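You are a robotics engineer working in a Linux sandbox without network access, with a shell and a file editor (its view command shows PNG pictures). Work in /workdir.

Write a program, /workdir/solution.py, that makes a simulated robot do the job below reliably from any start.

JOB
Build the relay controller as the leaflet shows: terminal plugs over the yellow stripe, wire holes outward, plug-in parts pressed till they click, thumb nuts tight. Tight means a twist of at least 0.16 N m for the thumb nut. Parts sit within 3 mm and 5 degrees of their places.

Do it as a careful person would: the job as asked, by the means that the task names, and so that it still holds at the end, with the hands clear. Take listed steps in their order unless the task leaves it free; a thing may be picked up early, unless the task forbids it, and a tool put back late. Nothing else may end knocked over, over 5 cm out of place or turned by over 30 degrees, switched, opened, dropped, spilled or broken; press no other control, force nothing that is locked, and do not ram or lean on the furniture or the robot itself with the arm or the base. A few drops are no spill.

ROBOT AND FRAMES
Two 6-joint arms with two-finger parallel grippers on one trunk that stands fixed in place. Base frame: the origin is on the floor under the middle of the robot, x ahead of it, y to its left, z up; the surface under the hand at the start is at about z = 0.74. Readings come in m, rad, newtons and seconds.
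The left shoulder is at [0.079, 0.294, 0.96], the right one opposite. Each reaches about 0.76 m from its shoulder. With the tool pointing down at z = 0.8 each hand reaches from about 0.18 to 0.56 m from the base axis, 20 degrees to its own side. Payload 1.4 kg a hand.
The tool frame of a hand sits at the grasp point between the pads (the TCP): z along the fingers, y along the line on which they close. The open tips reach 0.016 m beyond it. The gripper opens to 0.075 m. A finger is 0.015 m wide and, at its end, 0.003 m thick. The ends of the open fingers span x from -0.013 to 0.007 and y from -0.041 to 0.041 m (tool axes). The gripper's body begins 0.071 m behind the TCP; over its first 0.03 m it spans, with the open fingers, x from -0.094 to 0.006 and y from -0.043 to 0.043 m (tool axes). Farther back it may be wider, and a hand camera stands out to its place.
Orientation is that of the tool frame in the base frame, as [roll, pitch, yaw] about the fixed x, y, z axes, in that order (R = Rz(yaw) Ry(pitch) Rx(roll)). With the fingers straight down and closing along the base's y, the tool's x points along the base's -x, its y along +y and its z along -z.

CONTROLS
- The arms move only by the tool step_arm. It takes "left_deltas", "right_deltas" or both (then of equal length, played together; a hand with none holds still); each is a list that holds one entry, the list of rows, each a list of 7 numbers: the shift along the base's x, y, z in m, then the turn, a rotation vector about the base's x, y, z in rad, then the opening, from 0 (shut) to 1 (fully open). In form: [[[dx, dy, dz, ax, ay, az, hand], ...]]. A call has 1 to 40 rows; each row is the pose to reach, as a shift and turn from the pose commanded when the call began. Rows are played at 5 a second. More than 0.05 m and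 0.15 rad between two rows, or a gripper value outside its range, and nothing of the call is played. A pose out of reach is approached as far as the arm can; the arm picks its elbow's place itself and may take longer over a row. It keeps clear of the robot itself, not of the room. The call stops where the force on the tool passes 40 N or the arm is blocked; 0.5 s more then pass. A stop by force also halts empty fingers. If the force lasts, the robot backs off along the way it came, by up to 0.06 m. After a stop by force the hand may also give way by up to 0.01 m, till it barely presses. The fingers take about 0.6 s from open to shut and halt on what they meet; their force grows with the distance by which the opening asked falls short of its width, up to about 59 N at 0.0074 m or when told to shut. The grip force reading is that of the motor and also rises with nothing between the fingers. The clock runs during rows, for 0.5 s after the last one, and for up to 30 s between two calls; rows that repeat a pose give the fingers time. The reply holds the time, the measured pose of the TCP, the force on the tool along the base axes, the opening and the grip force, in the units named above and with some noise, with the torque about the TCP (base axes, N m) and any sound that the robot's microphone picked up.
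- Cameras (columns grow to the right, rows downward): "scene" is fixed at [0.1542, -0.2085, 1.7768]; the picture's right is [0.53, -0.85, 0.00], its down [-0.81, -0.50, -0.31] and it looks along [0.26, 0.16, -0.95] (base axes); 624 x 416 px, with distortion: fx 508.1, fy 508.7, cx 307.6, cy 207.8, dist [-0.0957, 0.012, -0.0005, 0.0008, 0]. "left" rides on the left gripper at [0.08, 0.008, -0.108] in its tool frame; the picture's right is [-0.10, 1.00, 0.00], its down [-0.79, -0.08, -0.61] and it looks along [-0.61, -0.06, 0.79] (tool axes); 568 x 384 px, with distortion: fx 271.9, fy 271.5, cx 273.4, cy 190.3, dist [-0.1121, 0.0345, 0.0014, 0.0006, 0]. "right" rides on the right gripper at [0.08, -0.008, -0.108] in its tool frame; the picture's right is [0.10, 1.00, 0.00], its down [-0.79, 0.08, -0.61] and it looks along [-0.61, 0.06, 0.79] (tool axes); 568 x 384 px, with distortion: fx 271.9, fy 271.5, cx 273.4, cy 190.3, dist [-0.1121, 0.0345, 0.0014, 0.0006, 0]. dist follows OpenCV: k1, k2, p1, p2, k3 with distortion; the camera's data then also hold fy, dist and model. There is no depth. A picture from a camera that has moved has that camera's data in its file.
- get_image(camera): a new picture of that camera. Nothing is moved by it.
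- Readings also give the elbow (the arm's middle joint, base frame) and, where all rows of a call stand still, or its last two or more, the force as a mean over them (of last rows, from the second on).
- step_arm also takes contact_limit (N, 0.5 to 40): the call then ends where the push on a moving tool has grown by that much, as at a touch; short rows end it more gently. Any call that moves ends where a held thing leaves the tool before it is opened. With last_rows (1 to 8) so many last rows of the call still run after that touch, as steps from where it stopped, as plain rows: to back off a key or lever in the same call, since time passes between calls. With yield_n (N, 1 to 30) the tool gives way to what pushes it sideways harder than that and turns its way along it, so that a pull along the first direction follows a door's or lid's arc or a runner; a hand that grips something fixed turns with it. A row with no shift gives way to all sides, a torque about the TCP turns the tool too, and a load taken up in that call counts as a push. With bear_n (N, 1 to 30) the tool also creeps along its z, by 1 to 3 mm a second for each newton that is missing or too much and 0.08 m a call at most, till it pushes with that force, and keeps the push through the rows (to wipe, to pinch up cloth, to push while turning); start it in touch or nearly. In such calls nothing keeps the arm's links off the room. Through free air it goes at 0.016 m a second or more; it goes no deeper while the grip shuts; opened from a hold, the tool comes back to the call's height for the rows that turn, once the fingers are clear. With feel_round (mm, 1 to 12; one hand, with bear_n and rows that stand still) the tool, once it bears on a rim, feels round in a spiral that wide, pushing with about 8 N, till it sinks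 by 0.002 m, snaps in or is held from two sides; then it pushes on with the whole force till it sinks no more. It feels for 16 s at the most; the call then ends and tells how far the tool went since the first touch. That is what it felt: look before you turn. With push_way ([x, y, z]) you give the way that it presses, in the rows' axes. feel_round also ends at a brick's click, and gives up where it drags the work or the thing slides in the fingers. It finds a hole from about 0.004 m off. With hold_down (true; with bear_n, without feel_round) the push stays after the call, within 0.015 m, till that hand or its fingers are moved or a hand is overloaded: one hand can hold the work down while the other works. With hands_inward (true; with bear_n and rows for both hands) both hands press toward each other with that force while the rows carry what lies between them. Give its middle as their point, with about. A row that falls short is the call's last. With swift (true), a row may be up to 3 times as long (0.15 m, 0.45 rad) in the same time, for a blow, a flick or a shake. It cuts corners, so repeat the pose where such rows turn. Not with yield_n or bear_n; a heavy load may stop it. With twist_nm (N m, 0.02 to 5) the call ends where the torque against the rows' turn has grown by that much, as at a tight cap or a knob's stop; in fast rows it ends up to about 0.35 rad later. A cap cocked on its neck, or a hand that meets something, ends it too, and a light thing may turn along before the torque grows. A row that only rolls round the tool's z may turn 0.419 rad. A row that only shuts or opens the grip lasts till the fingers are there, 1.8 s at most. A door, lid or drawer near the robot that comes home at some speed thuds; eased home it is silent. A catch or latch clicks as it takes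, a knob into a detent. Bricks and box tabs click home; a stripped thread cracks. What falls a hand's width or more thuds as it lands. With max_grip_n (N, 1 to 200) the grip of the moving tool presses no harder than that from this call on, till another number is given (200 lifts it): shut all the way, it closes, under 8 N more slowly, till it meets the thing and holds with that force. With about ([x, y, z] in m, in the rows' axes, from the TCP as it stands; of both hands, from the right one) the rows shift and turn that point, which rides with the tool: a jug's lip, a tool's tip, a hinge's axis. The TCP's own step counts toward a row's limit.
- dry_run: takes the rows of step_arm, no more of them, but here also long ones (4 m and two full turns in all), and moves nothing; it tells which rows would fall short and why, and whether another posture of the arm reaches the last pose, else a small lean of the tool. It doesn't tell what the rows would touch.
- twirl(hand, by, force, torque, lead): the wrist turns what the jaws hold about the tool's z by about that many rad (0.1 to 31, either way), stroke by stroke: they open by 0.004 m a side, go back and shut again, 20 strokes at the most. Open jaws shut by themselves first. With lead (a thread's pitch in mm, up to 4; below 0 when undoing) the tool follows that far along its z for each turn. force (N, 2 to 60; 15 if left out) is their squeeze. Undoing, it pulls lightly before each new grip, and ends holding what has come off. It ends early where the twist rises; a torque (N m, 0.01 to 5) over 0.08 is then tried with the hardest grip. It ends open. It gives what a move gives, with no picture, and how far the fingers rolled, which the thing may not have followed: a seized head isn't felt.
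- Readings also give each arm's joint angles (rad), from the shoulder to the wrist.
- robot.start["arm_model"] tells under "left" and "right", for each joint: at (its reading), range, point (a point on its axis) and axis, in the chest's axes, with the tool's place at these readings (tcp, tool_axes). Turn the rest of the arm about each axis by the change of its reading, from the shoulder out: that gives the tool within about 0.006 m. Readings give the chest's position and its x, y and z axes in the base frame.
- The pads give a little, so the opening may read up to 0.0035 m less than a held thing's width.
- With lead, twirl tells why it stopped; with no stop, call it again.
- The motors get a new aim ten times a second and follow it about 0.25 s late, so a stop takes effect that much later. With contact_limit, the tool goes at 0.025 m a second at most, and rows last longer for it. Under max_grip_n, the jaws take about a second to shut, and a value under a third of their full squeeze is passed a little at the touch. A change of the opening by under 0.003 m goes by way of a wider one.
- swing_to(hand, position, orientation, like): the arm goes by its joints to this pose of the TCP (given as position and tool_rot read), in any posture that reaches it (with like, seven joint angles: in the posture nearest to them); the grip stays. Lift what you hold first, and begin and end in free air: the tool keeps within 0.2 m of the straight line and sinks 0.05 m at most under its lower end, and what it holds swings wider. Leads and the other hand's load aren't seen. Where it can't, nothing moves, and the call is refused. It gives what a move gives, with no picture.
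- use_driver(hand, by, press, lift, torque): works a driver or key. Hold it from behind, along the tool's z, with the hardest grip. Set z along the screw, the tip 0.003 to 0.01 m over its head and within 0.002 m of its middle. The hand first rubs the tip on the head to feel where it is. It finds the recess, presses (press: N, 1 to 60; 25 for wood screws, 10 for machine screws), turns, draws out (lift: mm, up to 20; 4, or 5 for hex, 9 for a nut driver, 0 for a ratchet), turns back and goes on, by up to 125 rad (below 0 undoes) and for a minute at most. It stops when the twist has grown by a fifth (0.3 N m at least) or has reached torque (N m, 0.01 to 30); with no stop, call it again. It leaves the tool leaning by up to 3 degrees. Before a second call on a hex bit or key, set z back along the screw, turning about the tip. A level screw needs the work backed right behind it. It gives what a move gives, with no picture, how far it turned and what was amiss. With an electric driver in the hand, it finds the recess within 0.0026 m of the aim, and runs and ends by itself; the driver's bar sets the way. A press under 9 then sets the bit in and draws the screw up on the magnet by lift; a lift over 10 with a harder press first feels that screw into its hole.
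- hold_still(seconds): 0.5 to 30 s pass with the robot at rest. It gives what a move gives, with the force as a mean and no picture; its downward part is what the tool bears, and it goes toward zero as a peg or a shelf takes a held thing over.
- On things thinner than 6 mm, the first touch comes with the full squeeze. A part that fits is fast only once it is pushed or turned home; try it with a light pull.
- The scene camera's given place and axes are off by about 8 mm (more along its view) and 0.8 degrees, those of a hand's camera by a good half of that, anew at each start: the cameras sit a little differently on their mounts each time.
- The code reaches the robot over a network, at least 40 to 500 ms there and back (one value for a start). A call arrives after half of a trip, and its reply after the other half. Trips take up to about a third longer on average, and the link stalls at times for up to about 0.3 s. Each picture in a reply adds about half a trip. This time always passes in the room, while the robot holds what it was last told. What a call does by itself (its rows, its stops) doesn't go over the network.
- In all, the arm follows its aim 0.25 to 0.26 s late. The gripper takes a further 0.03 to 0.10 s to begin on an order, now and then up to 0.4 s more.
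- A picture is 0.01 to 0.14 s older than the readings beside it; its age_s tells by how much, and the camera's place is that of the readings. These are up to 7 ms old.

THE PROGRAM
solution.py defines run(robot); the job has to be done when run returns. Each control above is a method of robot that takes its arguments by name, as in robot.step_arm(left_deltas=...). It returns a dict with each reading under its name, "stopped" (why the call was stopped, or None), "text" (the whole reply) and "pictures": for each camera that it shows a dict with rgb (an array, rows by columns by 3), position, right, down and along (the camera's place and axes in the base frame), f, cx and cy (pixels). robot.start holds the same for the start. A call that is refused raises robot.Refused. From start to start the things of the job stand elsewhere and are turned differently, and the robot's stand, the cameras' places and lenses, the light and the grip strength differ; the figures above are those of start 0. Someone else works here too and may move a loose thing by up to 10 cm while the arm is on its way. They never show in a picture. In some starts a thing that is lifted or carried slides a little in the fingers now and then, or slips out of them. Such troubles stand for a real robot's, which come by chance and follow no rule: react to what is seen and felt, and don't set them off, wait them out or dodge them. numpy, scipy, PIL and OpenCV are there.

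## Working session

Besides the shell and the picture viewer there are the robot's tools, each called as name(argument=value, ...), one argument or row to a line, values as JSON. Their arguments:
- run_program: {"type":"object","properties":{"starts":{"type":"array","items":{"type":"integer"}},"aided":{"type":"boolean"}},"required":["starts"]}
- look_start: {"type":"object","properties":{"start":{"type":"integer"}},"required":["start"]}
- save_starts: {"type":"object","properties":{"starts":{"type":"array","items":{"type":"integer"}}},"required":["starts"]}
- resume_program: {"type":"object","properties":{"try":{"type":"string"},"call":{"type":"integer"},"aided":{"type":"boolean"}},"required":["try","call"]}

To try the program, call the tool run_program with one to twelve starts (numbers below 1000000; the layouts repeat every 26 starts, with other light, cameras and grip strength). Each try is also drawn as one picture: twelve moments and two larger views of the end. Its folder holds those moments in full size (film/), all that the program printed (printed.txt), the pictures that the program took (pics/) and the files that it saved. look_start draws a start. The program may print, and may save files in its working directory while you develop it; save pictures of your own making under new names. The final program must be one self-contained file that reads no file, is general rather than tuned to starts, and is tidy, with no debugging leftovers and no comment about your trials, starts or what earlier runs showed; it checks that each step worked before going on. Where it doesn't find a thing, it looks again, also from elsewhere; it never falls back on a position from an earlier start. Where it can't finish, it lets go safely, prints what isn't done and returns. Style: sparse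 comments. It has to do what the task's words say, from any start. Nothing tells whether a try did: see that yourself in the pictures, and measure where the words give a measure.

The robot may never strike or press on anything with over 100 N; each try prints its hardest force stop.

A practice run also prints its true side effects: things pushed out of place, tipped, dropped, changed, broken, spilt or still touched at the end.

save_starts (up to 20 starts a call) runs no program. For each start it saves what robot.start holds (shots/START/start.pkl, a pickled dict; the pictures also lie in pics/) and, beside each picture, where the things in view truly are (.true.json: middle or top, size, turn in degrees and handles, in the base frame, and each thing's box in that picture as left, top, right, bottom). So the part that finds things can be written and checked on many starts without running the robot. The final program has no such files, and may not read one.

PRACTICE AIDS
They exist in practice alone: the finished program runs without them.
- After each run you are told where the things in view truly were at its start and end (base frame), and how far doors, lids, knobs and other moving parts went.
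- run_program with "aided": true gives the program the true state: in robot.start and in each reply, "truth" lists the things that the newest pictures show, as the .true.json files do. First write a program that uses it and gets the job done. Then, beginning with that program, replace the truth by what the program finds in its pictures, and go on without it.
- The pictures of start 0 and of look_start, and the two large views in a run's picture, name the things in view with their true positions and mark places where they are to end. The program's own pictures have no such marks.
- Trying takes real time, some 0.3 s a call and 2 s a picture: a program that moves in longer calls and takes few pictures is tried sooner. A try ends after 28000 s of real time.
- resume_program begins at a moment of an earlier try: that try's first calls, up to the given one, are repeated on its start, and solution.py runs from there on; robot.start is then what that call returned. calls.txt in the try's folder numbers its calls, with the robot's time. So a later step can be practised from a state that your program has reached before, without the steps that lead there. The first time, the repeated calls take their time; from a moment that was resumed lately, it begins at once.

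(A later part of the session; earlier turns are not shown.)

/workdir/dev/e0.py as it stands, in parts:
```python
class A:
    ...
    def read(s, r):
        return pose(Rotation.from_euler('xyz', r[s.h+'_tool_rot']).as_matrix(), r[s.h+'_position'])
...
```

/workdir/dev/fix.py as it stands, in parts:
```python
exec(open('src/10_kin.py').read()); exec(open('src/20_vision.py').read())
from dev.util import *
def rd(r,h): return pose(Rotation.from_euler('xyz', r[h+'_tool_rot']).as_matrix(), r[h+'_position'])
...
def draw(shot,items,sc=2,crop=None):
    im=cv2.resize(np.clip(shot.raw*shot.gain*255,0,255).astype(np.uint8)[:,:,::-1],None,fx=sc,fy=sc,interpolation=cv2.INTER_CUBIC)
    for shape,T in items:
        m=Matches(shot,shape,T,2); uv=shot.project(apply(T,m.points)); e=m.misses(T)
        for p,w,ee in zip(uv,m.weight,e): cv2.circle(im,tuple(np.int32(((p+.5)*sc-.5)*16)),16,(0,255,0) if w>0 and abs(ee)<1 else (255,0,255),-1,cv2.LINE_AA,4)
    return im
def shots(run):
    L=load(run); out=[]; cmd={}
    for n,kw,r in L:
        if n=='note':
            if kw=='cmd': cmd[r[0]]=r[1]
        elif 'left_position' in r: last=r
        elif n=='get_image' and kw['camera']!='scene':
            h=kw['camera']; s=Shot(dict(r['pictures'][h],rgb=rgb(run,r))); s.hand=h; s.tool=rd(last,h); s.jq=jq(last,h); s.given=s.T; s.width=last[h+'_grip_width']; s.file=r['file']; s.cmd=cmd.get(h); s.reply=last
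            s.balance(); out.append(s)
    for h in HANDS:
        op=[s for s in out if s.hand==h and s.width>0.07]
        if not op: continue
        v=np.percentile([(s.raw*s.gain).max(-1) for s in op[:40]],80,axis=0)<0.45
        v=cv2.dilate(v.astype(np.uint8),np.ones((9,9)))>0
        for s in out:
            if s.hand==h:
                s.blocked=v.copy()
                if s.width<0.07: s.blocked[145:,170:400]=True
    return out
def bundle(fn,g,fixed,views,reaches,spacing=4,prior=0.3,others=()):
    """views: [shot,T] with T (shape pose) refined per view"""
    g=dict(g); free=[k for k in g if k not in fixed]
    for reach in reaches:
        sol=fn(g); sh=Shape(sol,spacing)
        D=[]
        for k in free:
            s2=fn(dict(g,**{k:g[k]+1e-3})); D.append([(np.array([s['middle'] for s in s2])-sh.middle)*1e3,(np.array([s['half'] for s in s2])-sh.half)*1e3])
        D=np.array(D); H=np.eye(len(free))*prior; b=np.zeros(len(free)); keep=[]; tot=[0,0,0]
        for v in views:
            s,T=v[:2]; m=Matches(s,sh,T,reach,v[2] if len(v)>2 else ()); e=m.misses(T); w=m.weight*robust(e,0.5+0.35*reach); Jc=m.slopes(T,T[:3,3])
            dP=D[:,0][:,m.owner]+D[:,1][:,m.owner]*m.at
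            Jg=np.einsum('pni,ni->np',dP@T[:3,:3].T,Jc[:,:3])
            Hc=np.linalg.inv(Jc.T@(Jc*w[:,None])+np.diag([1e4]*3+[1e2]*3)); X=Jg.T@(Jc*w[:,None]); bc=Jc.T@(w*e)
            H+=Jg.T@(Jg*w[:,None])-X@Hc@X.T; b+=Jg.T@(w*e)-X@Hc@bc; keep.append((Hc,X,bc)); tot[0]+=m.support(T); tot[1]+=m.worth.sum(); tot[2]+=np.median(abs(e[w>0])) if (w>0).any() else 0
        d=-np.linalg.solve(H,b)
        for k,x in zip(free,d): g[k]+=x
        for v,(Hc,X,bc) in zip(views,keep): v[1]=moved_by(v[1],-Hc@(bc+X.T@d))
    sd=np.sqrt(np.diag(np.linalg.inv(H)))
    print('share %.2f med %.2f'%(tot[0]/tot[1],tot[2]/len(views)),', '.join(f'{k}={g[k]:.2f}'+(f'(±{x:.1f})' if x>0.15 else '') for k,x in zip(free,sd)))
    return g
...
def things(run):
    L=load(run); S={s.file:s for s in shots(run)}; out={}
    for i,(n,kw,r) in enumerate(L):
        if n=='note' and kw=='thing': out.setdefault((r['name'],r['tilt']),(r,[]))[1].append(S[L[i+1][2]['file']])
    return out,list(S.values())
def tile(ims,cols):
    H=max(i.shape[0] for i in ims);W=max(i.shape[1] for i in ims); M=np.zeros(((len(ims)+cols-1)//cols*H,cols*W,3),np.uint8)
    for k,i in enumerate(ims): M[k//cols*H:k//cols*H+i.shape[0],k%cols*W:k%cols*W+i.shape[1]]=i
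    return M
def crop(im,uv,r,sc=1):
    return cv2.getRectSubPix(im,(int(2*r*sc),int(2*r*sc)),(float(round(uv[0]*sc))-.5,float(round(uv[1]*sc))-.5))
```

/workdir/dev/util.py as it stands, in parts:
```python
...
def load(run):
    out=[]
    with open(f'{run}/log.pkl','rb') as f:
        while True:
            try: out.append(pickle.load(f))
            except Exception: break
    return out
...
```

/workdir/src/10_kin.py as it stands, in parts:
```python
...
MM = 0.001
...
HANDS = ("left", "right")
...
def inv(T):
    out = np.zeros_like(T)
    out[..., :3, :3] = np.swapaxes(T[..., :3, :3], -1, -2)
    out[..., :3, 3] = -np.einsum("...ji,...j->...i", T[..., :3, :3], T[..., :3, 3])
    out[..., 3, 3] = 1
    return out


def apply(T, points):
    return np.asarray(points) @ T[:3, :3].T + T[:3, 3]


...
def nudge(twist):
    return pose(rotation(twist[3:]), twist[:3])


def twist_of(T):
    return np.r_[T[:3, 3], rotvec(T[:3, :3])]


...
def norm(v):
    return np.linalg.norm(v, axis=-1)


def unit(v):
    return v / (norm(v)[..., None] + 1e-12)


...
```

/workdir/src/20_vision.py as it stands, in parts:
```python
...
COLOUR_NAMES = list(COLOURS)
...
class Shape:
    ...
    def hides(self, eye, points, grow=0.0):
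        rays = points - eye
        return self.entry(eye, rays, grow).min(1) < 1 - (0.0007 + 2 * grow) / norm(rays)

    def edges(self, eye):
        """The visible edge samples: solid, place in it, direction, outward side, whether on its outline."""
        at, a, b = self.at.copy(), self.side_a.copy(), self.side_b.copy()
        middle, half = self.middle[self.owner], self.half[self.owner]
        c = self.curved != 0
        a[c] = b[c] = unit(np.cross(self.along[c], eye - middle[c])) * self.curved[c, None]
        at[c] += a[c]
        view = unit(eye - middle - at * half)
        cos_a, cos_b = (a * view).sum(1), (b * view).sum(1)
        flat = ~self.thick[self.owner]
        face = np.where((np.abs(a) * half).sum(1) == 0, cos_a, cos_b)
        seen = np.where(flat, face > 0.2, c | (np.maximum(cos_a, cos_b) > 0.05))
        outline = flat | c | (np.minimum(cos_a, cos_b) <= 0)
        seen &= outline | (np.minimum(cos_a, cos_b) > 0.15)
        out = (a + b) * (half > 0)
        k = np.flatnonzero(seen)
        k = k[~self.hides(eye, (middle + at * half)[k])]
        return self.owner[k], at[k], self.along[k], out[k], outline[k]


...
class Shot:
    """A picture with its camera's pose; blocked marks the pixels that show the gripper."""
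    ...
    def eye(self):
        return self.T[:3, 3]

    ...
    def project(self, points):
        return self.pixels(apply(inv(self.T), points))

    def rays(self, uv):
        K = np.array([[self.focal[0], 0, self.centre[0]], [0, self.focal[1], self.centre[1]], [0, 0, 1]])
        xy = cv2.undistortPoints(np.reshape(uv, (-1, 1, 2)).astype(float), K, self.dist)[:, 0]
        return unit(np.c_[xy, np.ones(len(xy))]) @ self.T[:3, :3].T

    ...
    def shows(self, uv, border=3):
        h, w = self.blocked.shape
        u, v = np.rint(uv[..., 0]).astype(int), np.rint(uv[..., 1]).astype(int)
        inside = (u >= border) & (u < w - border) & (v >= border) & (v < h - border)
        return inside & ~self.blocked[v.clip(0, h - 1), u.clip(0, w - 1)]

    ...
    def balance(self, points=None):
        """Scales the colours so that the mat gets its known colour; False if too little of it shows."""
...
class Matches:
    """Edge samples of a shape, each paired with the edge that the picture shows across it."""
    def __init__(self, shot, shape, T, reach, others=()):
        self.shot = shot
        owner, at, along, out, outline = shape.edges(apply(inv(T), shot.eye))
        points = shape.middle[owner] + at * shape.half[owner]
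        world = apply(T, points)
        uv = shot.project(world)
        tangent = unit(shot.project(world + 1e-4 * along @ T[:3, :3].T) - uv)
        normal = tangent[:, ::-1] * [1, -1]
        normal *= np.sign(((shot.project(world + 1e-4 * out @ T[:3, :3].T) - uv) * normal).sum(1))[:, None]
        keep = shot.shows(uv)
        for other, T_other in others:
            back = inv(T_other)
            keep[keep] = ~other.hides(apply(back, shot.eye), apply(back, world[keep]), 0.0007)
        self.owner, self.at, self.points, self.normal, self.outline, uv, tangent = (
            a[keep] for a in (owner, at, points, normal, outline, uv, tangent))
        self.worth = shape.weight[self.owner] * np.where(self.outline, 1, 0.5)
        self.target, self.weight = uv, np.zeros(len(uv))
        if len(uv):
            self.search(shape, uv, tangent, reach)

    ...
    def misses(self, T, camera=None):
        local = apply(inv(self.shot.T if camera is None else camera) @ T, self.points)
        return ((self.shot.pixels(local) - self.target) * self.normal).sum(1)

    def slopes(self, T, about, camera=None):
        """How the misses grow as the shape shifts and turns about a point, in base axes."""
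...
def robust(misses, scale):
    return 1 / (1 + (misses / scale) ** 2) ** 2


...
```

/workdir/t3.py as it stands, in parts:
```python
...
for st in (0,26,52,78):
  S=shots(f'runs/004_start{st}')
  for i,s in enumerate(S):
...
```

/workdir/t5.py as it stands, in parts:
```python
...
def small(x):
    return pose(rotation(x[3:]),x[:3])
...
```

View /workdir/v/a.png

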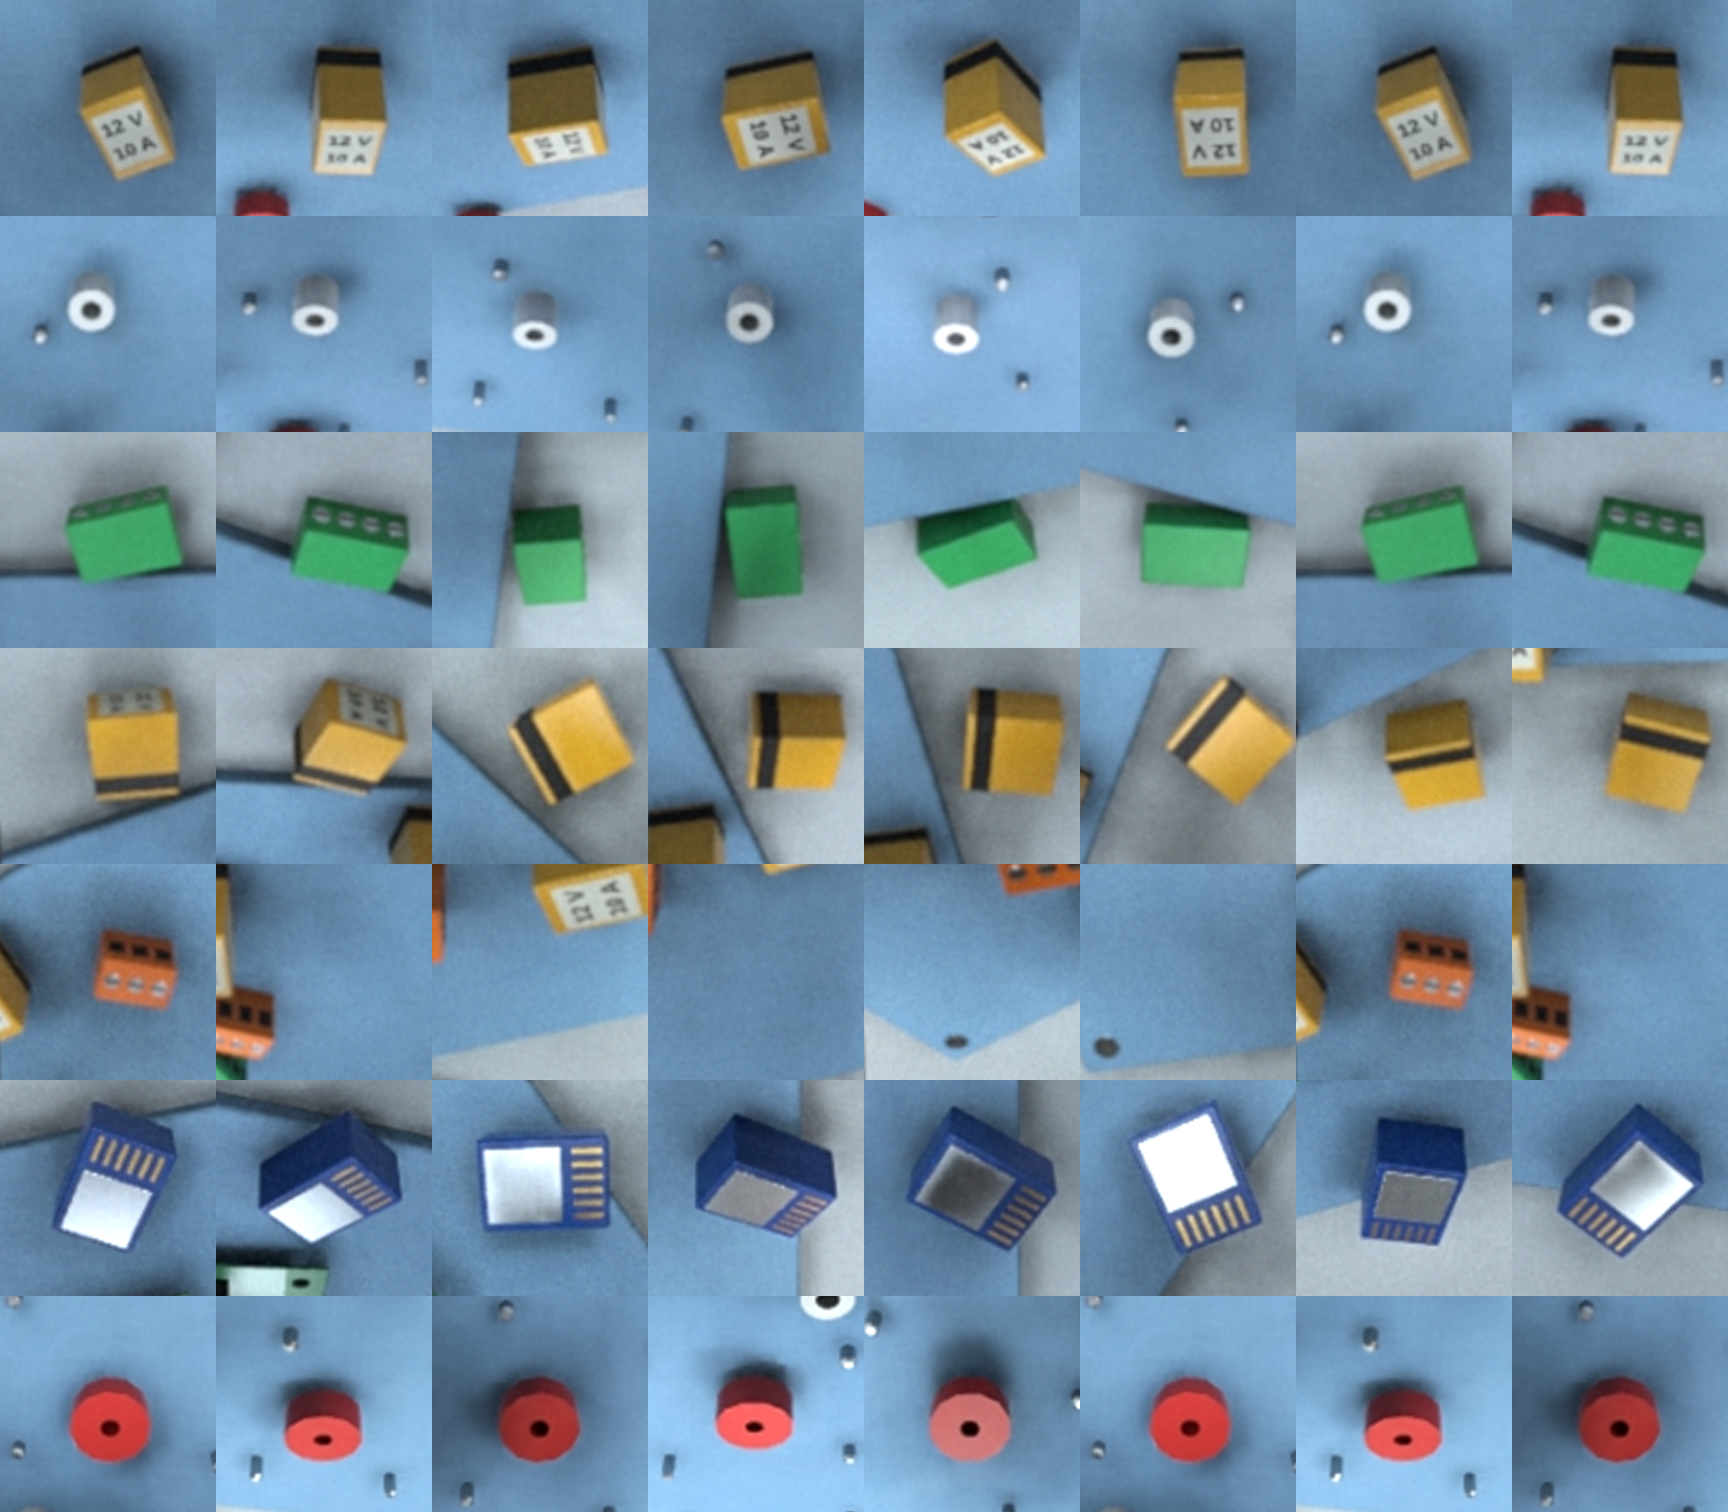

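```bash
cd /workdir; grep -aoh "{'name': 'thumb nut[^}]*}" runs/*/printed.txt | head -1; cat > t2.py <<'EOF'
exec(open('dev/fix.py').read())
corr={'left':nudge(np.array([0.0107,0.001,-0.0,0.0058,-0.0179,-0.02])),'right':nudge(np.array([0.005,-0.005,0.006,-0.02,-0.04,0.03]))}
ims=[]; small=[]
for st in (0,1,7,18):
    Th,All=things(f'runs/005_start{st}')
    nuts={tuple(t['centre']):t for n,k,r in load(f'runs/005_start{st}') if n=='get_image' for t in r['truth'] if t['name']=='thumb nut'}
    for t in nuts.values():
        if t['tilt']:
            print(st,t); c=np.array(t['centre'])
            for s in All: s.T=s.given@corr[s.hand]
            for s in sorted([s for s in All if s.shows(s.project(c),15)],key=lambda s:norm(s.eye-c))[:2]: small.append(crop(draw(s,[],4),s.project(c),28,4))
    if st==18:
        S=Th['main board',0][1]; ims+=[draw(S[i],[],2.2)[:520,150:1050] for i in (2,7)]
        S=Th['clear cover',0][1]; ims+=[draw(S[i],[],2.2)[:520,150:1050] for i in (2,4)]
im=cv2.imread('runs/003_start0/pics/013_left.png')[80:185,0:112]; small.append(cv2.resize(im[::-1,::-1],None,fx=2,fy=2,interpolation=cv2.INTER_CUBIC))
im=cv2.imread('runs/004_start26/pics/008_left.png')[148:204,110:166]; small.append(cv2.resize(im,None,fx=4,fy=4,interpolation=cv2.INTER_CUBIC))
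a=tile(ims,2); b=tile(small[-8:],8); cv2.imwrite('v/a.png',np.vstack([a[:,:b.shape[1]],b]))
EOF
python3 t2.py
```

```text
0 {'name': 'thumb nut', 'centre': [0.56, 0.242, 0.749], 'size': [0.024, 0.024, 0.014], 'yaw': -179.0, 'tilt': 17, 'foot_top_z': [0.738, 0.759]}
1 {'name': 'thumb nut', 'centre': [0.618, 0.285, 0.751], 'size': [0.024, 0.024, 0.014], 'yaw': 101.0, 'tilt': 90, 'foot_top_z': [0.735, 0.767]}
```

View /workdir/v/a.png

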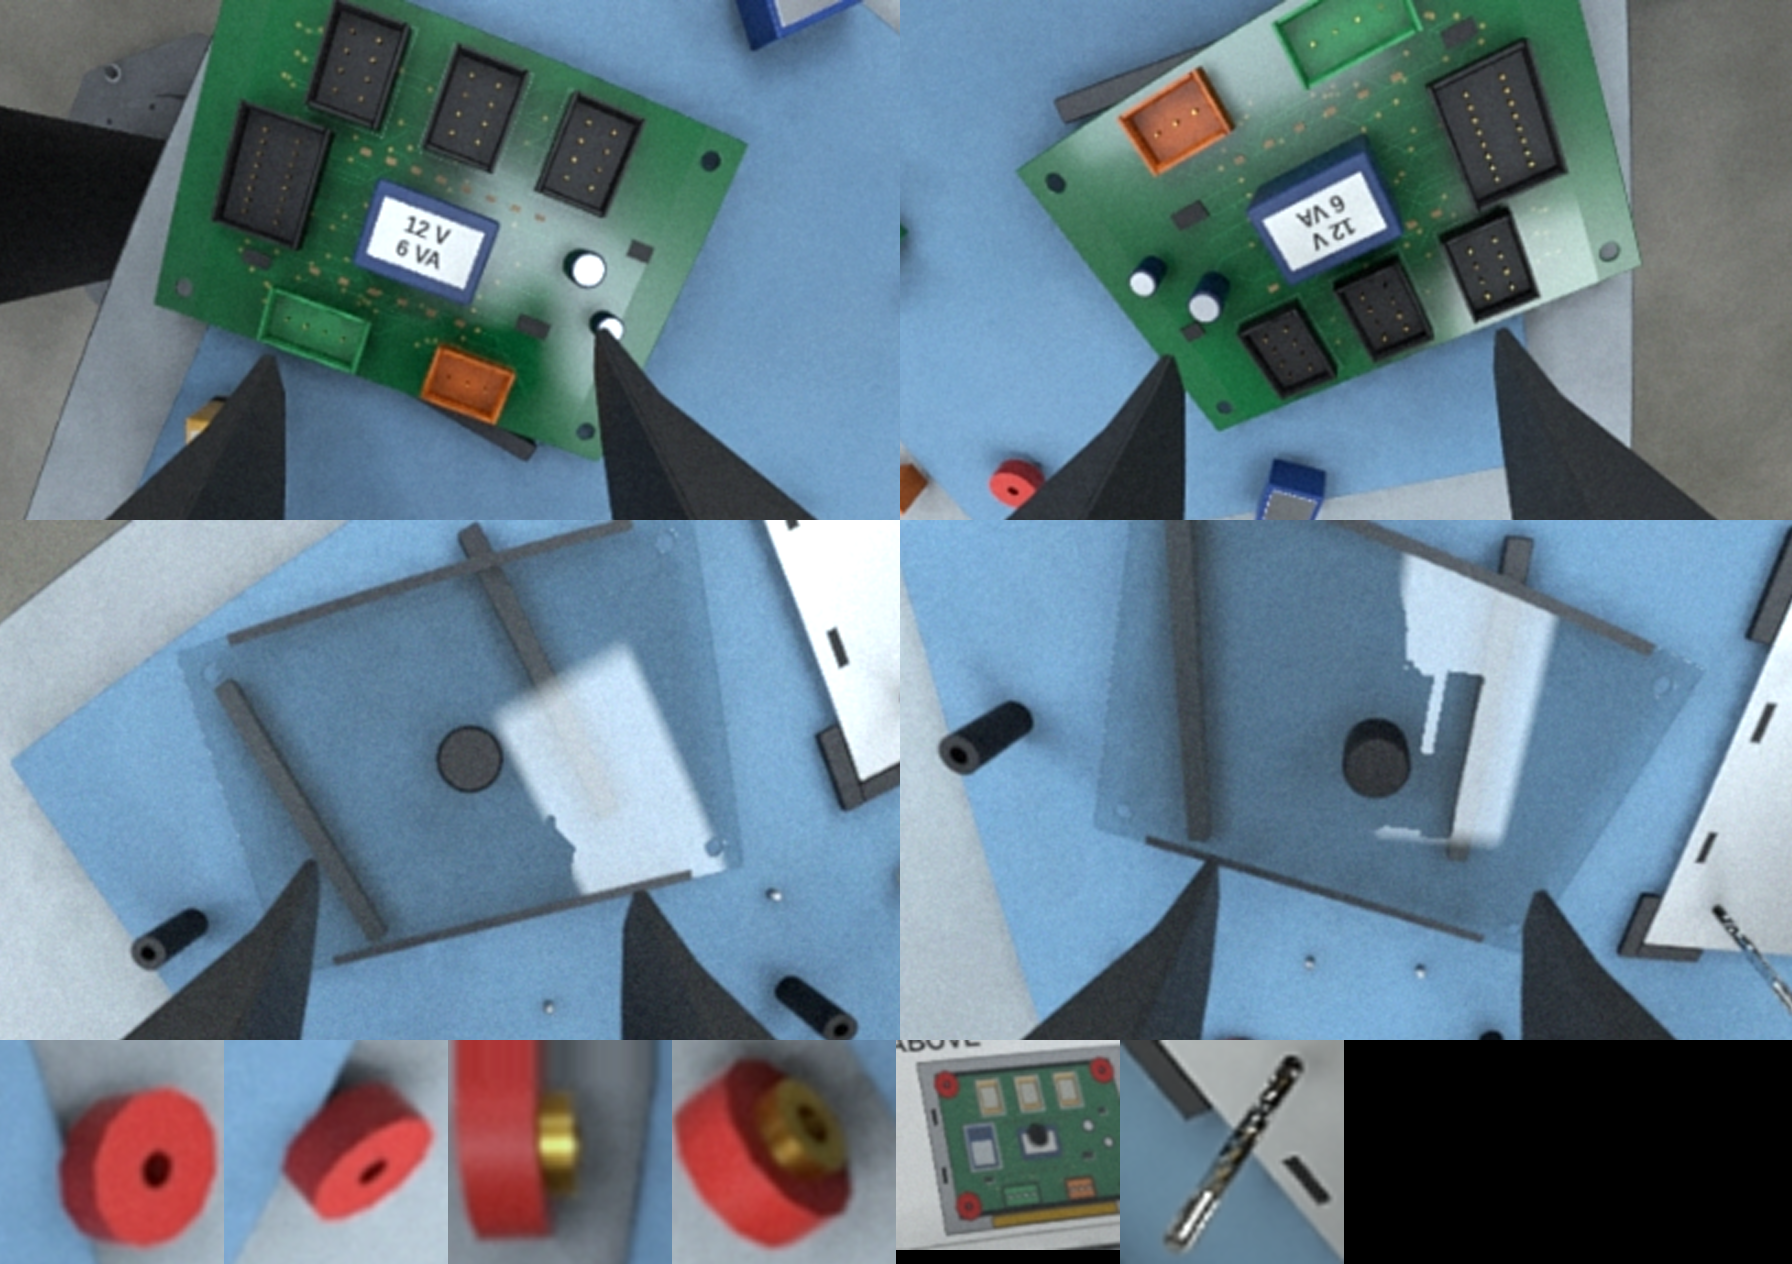

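```bash
cd /workdir; python3 - <<'EOF'
s=open('src/20_vision.py').read()
s=s.replace('''        """The visible edge samples: solid, place in it, direction, outward side, whether on its outline."""''','''        """The visible edge samples: solid, point, direction, outward side, whether on the solid's outline."""''')
s=s.replace('''        view = unit(eye - middle - at * half)
''','''        points = middle + at * half
        view = unit(eye - points)
''')
s=s.replace('''        k = k[~self.hides(eye, (middle + at * half)[k])]
        return self.owner[k], at[k], self.along[k], out[k], outline[k]
''','''        k = k[~self.hides(eye, points[k])]
        return self.owner[k], points[k], self.along[k], out[k], outline[k]
''')
s=s.replace('''        owner, at, along, out, outline = shape.edges(apply(inv(T), shot.eye))
        points = shape.middle[owner] + at * shape.half[owner]
''','''        owner, points, along, out, outline = shape.edges(apply(inv(T), shot.eye))
''')
s=s.replace("self.owner, self.at, self.points,","self.owner, self.points,").replace("(owner, at, points, normal,","(owner, points, normal,")
open('src/20_vision.py','w').write(s)
s=open('dev/fix.py').read()
s=s.replace("D[:,1][:,m.owner]*m.at","D[:,1][:,m.owner]*((m.points-sh.middle[m.owner])/(sh.half[m.owner]+1e-12))")
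open('dev/fix.py','w').write(s)
EOF
cat > t6.py <<'EOF'
exec(open('dev/fix.py').read())
S=shots('runs/004_start26'); s=S[4]; M0=inv(s.tool)@s.given
s.T=M0@nudge(np.array([5.3,.9,-5.4,5.2,3.4,-.6])*1e-3)
obs=dict(tip=[(333.6,154.2),(193.7,167.5),(292.5,158),(233,163.7)],kink=[(355.6,186),(169,200.6),(310,186),(213,193.7)],knee=[(425.6,244),(107,257),(369,240.6),(157,250)],corner=[(445.6,283.7),(85,289),(382,281),(142.5,284)])
print([x.width for x in S[:5]])
for k,o in obs.items():
    f=lambda p:(s.project(np.array([[p[0],sg*(p[1]+w/2),p[2]] for w in (.075,.03) for sg in (1,-1)]))-o).ravel()
    r=least_squares(f,[0,0,0.]); print(k,r.x*1e3,r.fun)
for uv,y in (((330.6,161),.0375),((332,191),.0375),((344,288),.0375),((200.6,182),-.0375),((202,329),-.0375)):
    d=s.rays(np.array([uv]))[0]; print(1e3*(s.eye+d*(y-s.eye[1])/d[1]))
ims=[draw(S[i],[],5)[140*5:250*5,u*5:(u+90)*5] for i,u in ((0,218),(1,218),(4,140),(4,305))]
ims=[(255*(i/255.)**.6).astype(np.uint8) for i in ims]
cv2.imwrite('v/a.png',tile(ims,4))
EOF
python3 t6.py
```

```text
[0.0, 0.013, 0.0301, 0.0521, 0.075]
tip [ 6.7021  1.2098 13.4636] [ 0.5026  0.905  -0.0373 -0.8236 -0.0574  0.3256  0.2855 -0.4939]
kink [  5.6216   7.5697 -12.594 ] [ 2.1367 -1.6391  0.3837 -2.0539 -0.556   1.9645  1.2191  1.4372]
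knee [  1.3449  27.0611 -44.0287] [ 0.2989 -6.4896  0.4549  0.0929 -0.3064  1.5647  0.2482  5.0123]
corner [  2.6197  26.2509 -61.7423] [ 1.015  -9.685   1.2719  3.8249 -1.1804 -1.248  -0.0736  7.789 ]
[ 1.225  37.5    16.5024]
[-14.1967  37.5      8.8893]
[-43.0481  37.5    -35.4697]
[ -4.0479 -37.5     13.5445]
[-54.344  -37.5    -48.4426]
```

View /workdir/v/a.png

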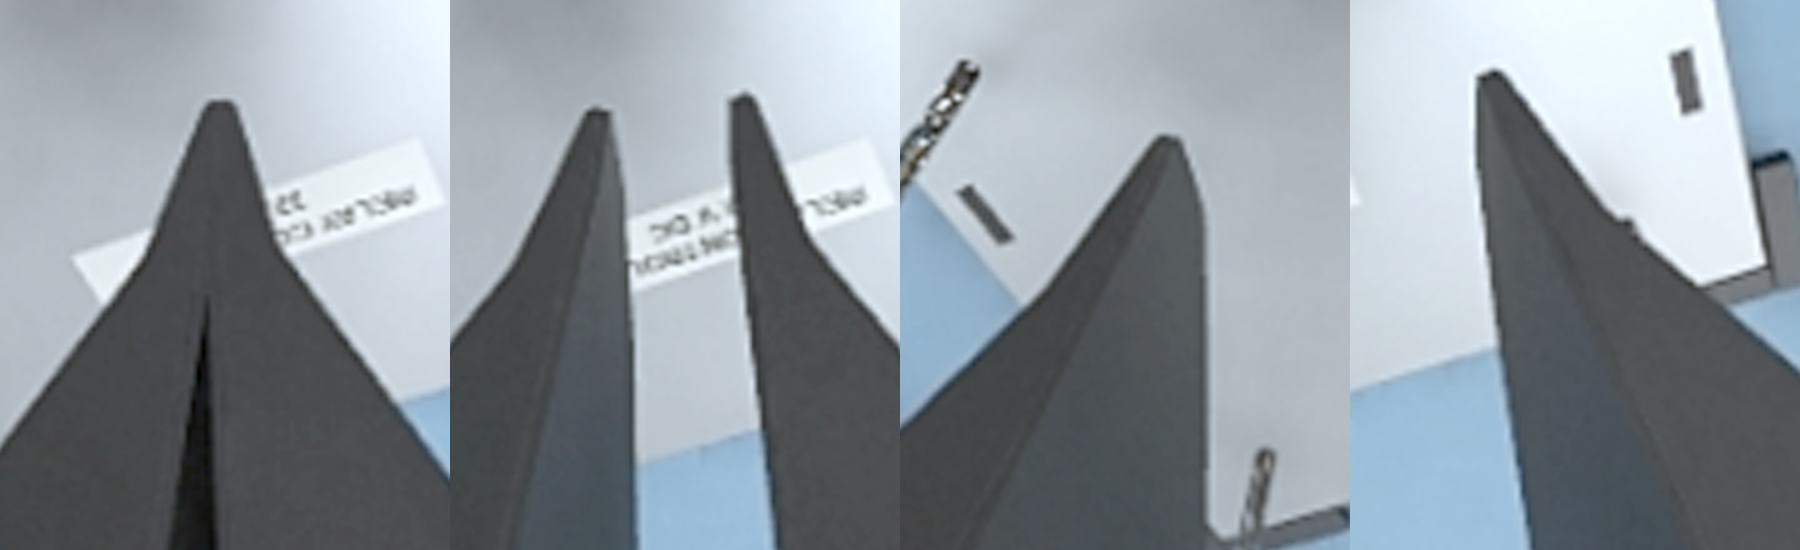

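```bash
cd /workdir; cat > t6.py <<'EOF'
exec(open('dev/fix.py').read())
class Out:
    def __init__(s,V,w):
        s.weight=np.ones(1); s.colour=np.array([COLOUR_NAMES.index('dark')]); s.outside=np.array([COLOUR_NAMES.index('any')])
        W=[];sg=[];al=[];out=[]
        for side in (1,-1):
            for i in range(len(V)-1):
                n=NS[i]
                for t in (np.arange(n)+.5)/n:
                    r=np.zeros(len(V)); r[i]=1-t; r[i+1]=t; W.append(r); sg.append([1,side,1]); a=unit(V[i+1]-V[i]); al.append(a*[1,side,1]); out.append(np.cross(a,[-.7,0,.7])*[1,side,1])
        s.W=np.array(W); s.sg=np.array(sg); s.P=(s.W@V*MM+[0,w/2,0])*s.sg; s.al=np.array(al); s.out=np.array(out)
        s.k=np.flatnonzero((s.W[:,:NOUT].sum(1)>0)|(w>0.028)); s.weight=np.ones(len(W)); s.colour=s.colour.repeat(len(W)); s.outside=s.outside.repeat(len(W))
    def edges(s,eye): k=s.k; return k,s.P[k],s.al[k],s.out[k],np.ones(len(k),bool)
V=np.array([[1.3,27,-44],[5.6,7.6,-12.6],[6.7,2.3,13.5],[6.7,0,13.5],[1,0,16],[-5,0,13],[-45,0,-37]],float)[::-1].copy()
V=V[::-1].copy(); NS=[16,12,2,2,4,24]; NOUT=3; V0=V.copy()
def fixout(o): o.out*=-1; return o
kin={(0,'left'):[-0.7,-0.6,-2.6,0.5,3.9,2.3],(0,'right'):[.4,4.4,9.3,5.3,2.3,5.3],(26,'left'):[5.3,.9,-5.4,5.2,3.4,-.6],(26,'right'):[1.3,2,3.3,-7.2,-.8,1.5],(52,'left'):[2.2,6.7,-1.8,-3.9,9.9,5.2],(52,'right'):[-4.4,1.6,-4.7,-7.5,.2,6.2],(78,'left'):[-.2,1.8,5.1,-2.9,-.9,-1.3],(78,'right'):[2.1,2.4,9,-.2,-3.4,-.4]}
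groups=[]; noms={h:[] for h in HANDS}
for st in range(26):
    d=pickle.load(open(f'shots/{st}/start.pkl','rb'))
    for h in HANDS:
        s=Shot(d['pictures'][h]); s.balance(); s.width=d[h+'_grip_width']; noms[h].append(twist_of(inv(rd(d,h))@s.T)); groups.append(dict(key=(st,h),S=[s],x=np.zeros(6),h=h))
NOM={h:nudge(np.mean(noms[h],0)) for h in HANDS}; print({h:np.mean(noms[h],0).round(5).tolist() for h in HANDS})
for st in (0,26,52,78):
    S=shots(f'runs/004_start{st}')
    for h in HANDS:
        L=[s for s in S if s.hand==h][:8]
        for s in L: s.blocked[:]=False
        groups.append(dict(key=(st,h),S=L,x=np.array(kin[st,h])*1e-3,h=h,kin=np.array(kin[st,h])))
P0=np.diag(1/np.array([.005]*3+[.005]*3)**2)
o=Out(V,.075); flip=o.out[0,1]<0
for it,reach in enumerate((25,18,12,8,6,6,5,5,4,3,3,2,2,2,1.5,1.5)):
    n=V.size; pv=np.full(V.shape,0.05 if it>3 else 1e3); pv[3:6,1]=max(100,pv[0,0]); H=np.diag(pv.ravel()); b=H@(V-V0).ravel(); keep=[]; med=[]
    for g in groups:
        cam=NOM[g['h']]@nudge(g['x']); Js=[];Jg=[];es=[];ws=[]
        for s in g['S']:
            s.T=cam; o=Out(V,s.width); 
            if flip: o.out*=-1
            m=Matches(s,o,np.eye(4),reach); e=m.misses(np.eye(4)); J=m.slopes(np.eye(4),cam[:3,3])
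            Jg.append((o.W[m.owner][:,:,None]*(J[:,:3]*o.sg[m.owner])[:,None]*MM).reshape(len(e),-1)); Js.append(-np.c_[J[:,:3]@cam[:3,:3],J[:,3:]@cam[:3,:3]]); es.append(e); ws.append(m.weight*robust(e,.5+.35*reach)*4)
        Jc,Jg,e,w=map(np.concatenate,(Js,Jg,es,ws)); med.append(np.median(abs(e)))
        Hc=np.linalg.inv(Jc.T@(Jc*w[:,None])+P0); X=Jg.T@(Jc*w[:,None]); bc=Jc.T@(w*e)+P0@g['x']
        H+=Jg.T@(Jg*w[:,None])-X@Hc@X.T; b+=Jg.T@(w*e)-X@Hc@bc; keep.append((Hc,X,bc))
    d=-np.linalg.solve(H,b); V+=d.reshape(V.shape)
    for g,(Hc,X,bc) in zip(groups,keep): g['x']=g['x']-Hc@(bc+X.T@d)
print(V.round(2),np.round(med,2)); X=1e3*np.array([g['x'] for g in groups[:52]]); print(X[::2].mean(0),X[1::2].mean(0),X.std(0),1e3*np.sqrt(np.diag(keep[0][0])))
for g in groups[52:]: print(g['key'],np.round(1e3*g['x'],1),np.round(1e3*g['x']-g['kin'],1))
print(np.round(X[:2],1))
EOF
python3 t6.py
```

```text
{'left': [0.07983, 0.00782, -0.10833, -0.49634, -0.54769, 1.60134], 'right': [0.07981, -0.00777, -0.10749, -0.53372, -0.48375, 1.41533]}
[[  7.3   21.34 -46.35]
 [  7.29   7.34 -12.91]
 [  7.06   2.53  14.69]
 [  6.39   0.05  14.67]
 [ -4.11   0.14  15.15]
 [-16.57   0.11   1.28]
 [-48.42   2.29 -33.78]] [0.04 0.05 0.05 0.04 0.07 0.05 0.07 0.06 0.05 0.05 0.04 0.05 0.08 0.05 0.06 0.05 0.06 0.05 0.07 0.04 0.05 0.06 0.05 0.05 0.06 0.05 0.06 0.04 0.06 0.07 0.05 0.05 0.05
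 0.04 0.06 0.04 0.06 0.04 0.05 0.06 0.05 0.06 0.06 0.05 0.05 0.06 0.06 0.05 0.05 0.05 0.06 0.04 0.08 0.11 0.09 0.09 0.12 0.1  0.11 0.09]
[-0.3194 -0.7603  0.0938 -0.3927  1.9332 -0.2437] [-0.5052 -0.3826 -0.5683  0.3665  1.2312 -0.1895] [3.0344 2.7982 5.2959 3.6757 3.4529 4.5339] [0.4634 0.251  0.1604 1.9816 2.869  1.4174]
(0, 'left') [-1.1 -0.2 -3.8  3.9  6.2 -0.7] [-0.4  0.4 -1.2  3.4  2.3 -3. ]
(0, 'right') [ 0.5  1.9 10.6  6.7  3.4  4. ] [ 0.1 -2.5  1.3  1.4  1.1 -1.3]
(26, 'left') [ 5.4  0.6 -7.3  6.4  2.4  6.4] [ 0.1 -0.3 -1.9  1.2 -1.   7. ]
(26, 'right') [-0.5 -0.3  4.9 -5.9  2.9 -2. ] [-1.8 -2.3  1.6  1.3  3.7 -3.5]
(52, 'left') [ 2.2  5.  -2.   0.9 12.2  2.3] [-0.  -1.7 -0.2  4.8  2.3 -2.9]
(52, 'right') [-5.1 -0.1 -3.9 -6.3  0.3  6.7] [-0.7 -1.7  0.8  1.2  0.1  0.5]
(78, 'left') [-0.5  1.5  3.9  0.2 -0.3 -2.5] [-0.3 -0.3 -1.2  3.1  0.6 -1.2]
(78, 'right') [ 1.5  0.6  9.1  0.4 -1.5 -4.4] [-0.6 -1.8  0.1  0.6  1.9 -4. ]
[[-0.8 -0.4 -3.7  2.8  4.3  0.3]
 [ 0.7  1.7 10.7  6.2  1.8  3.9]]
```

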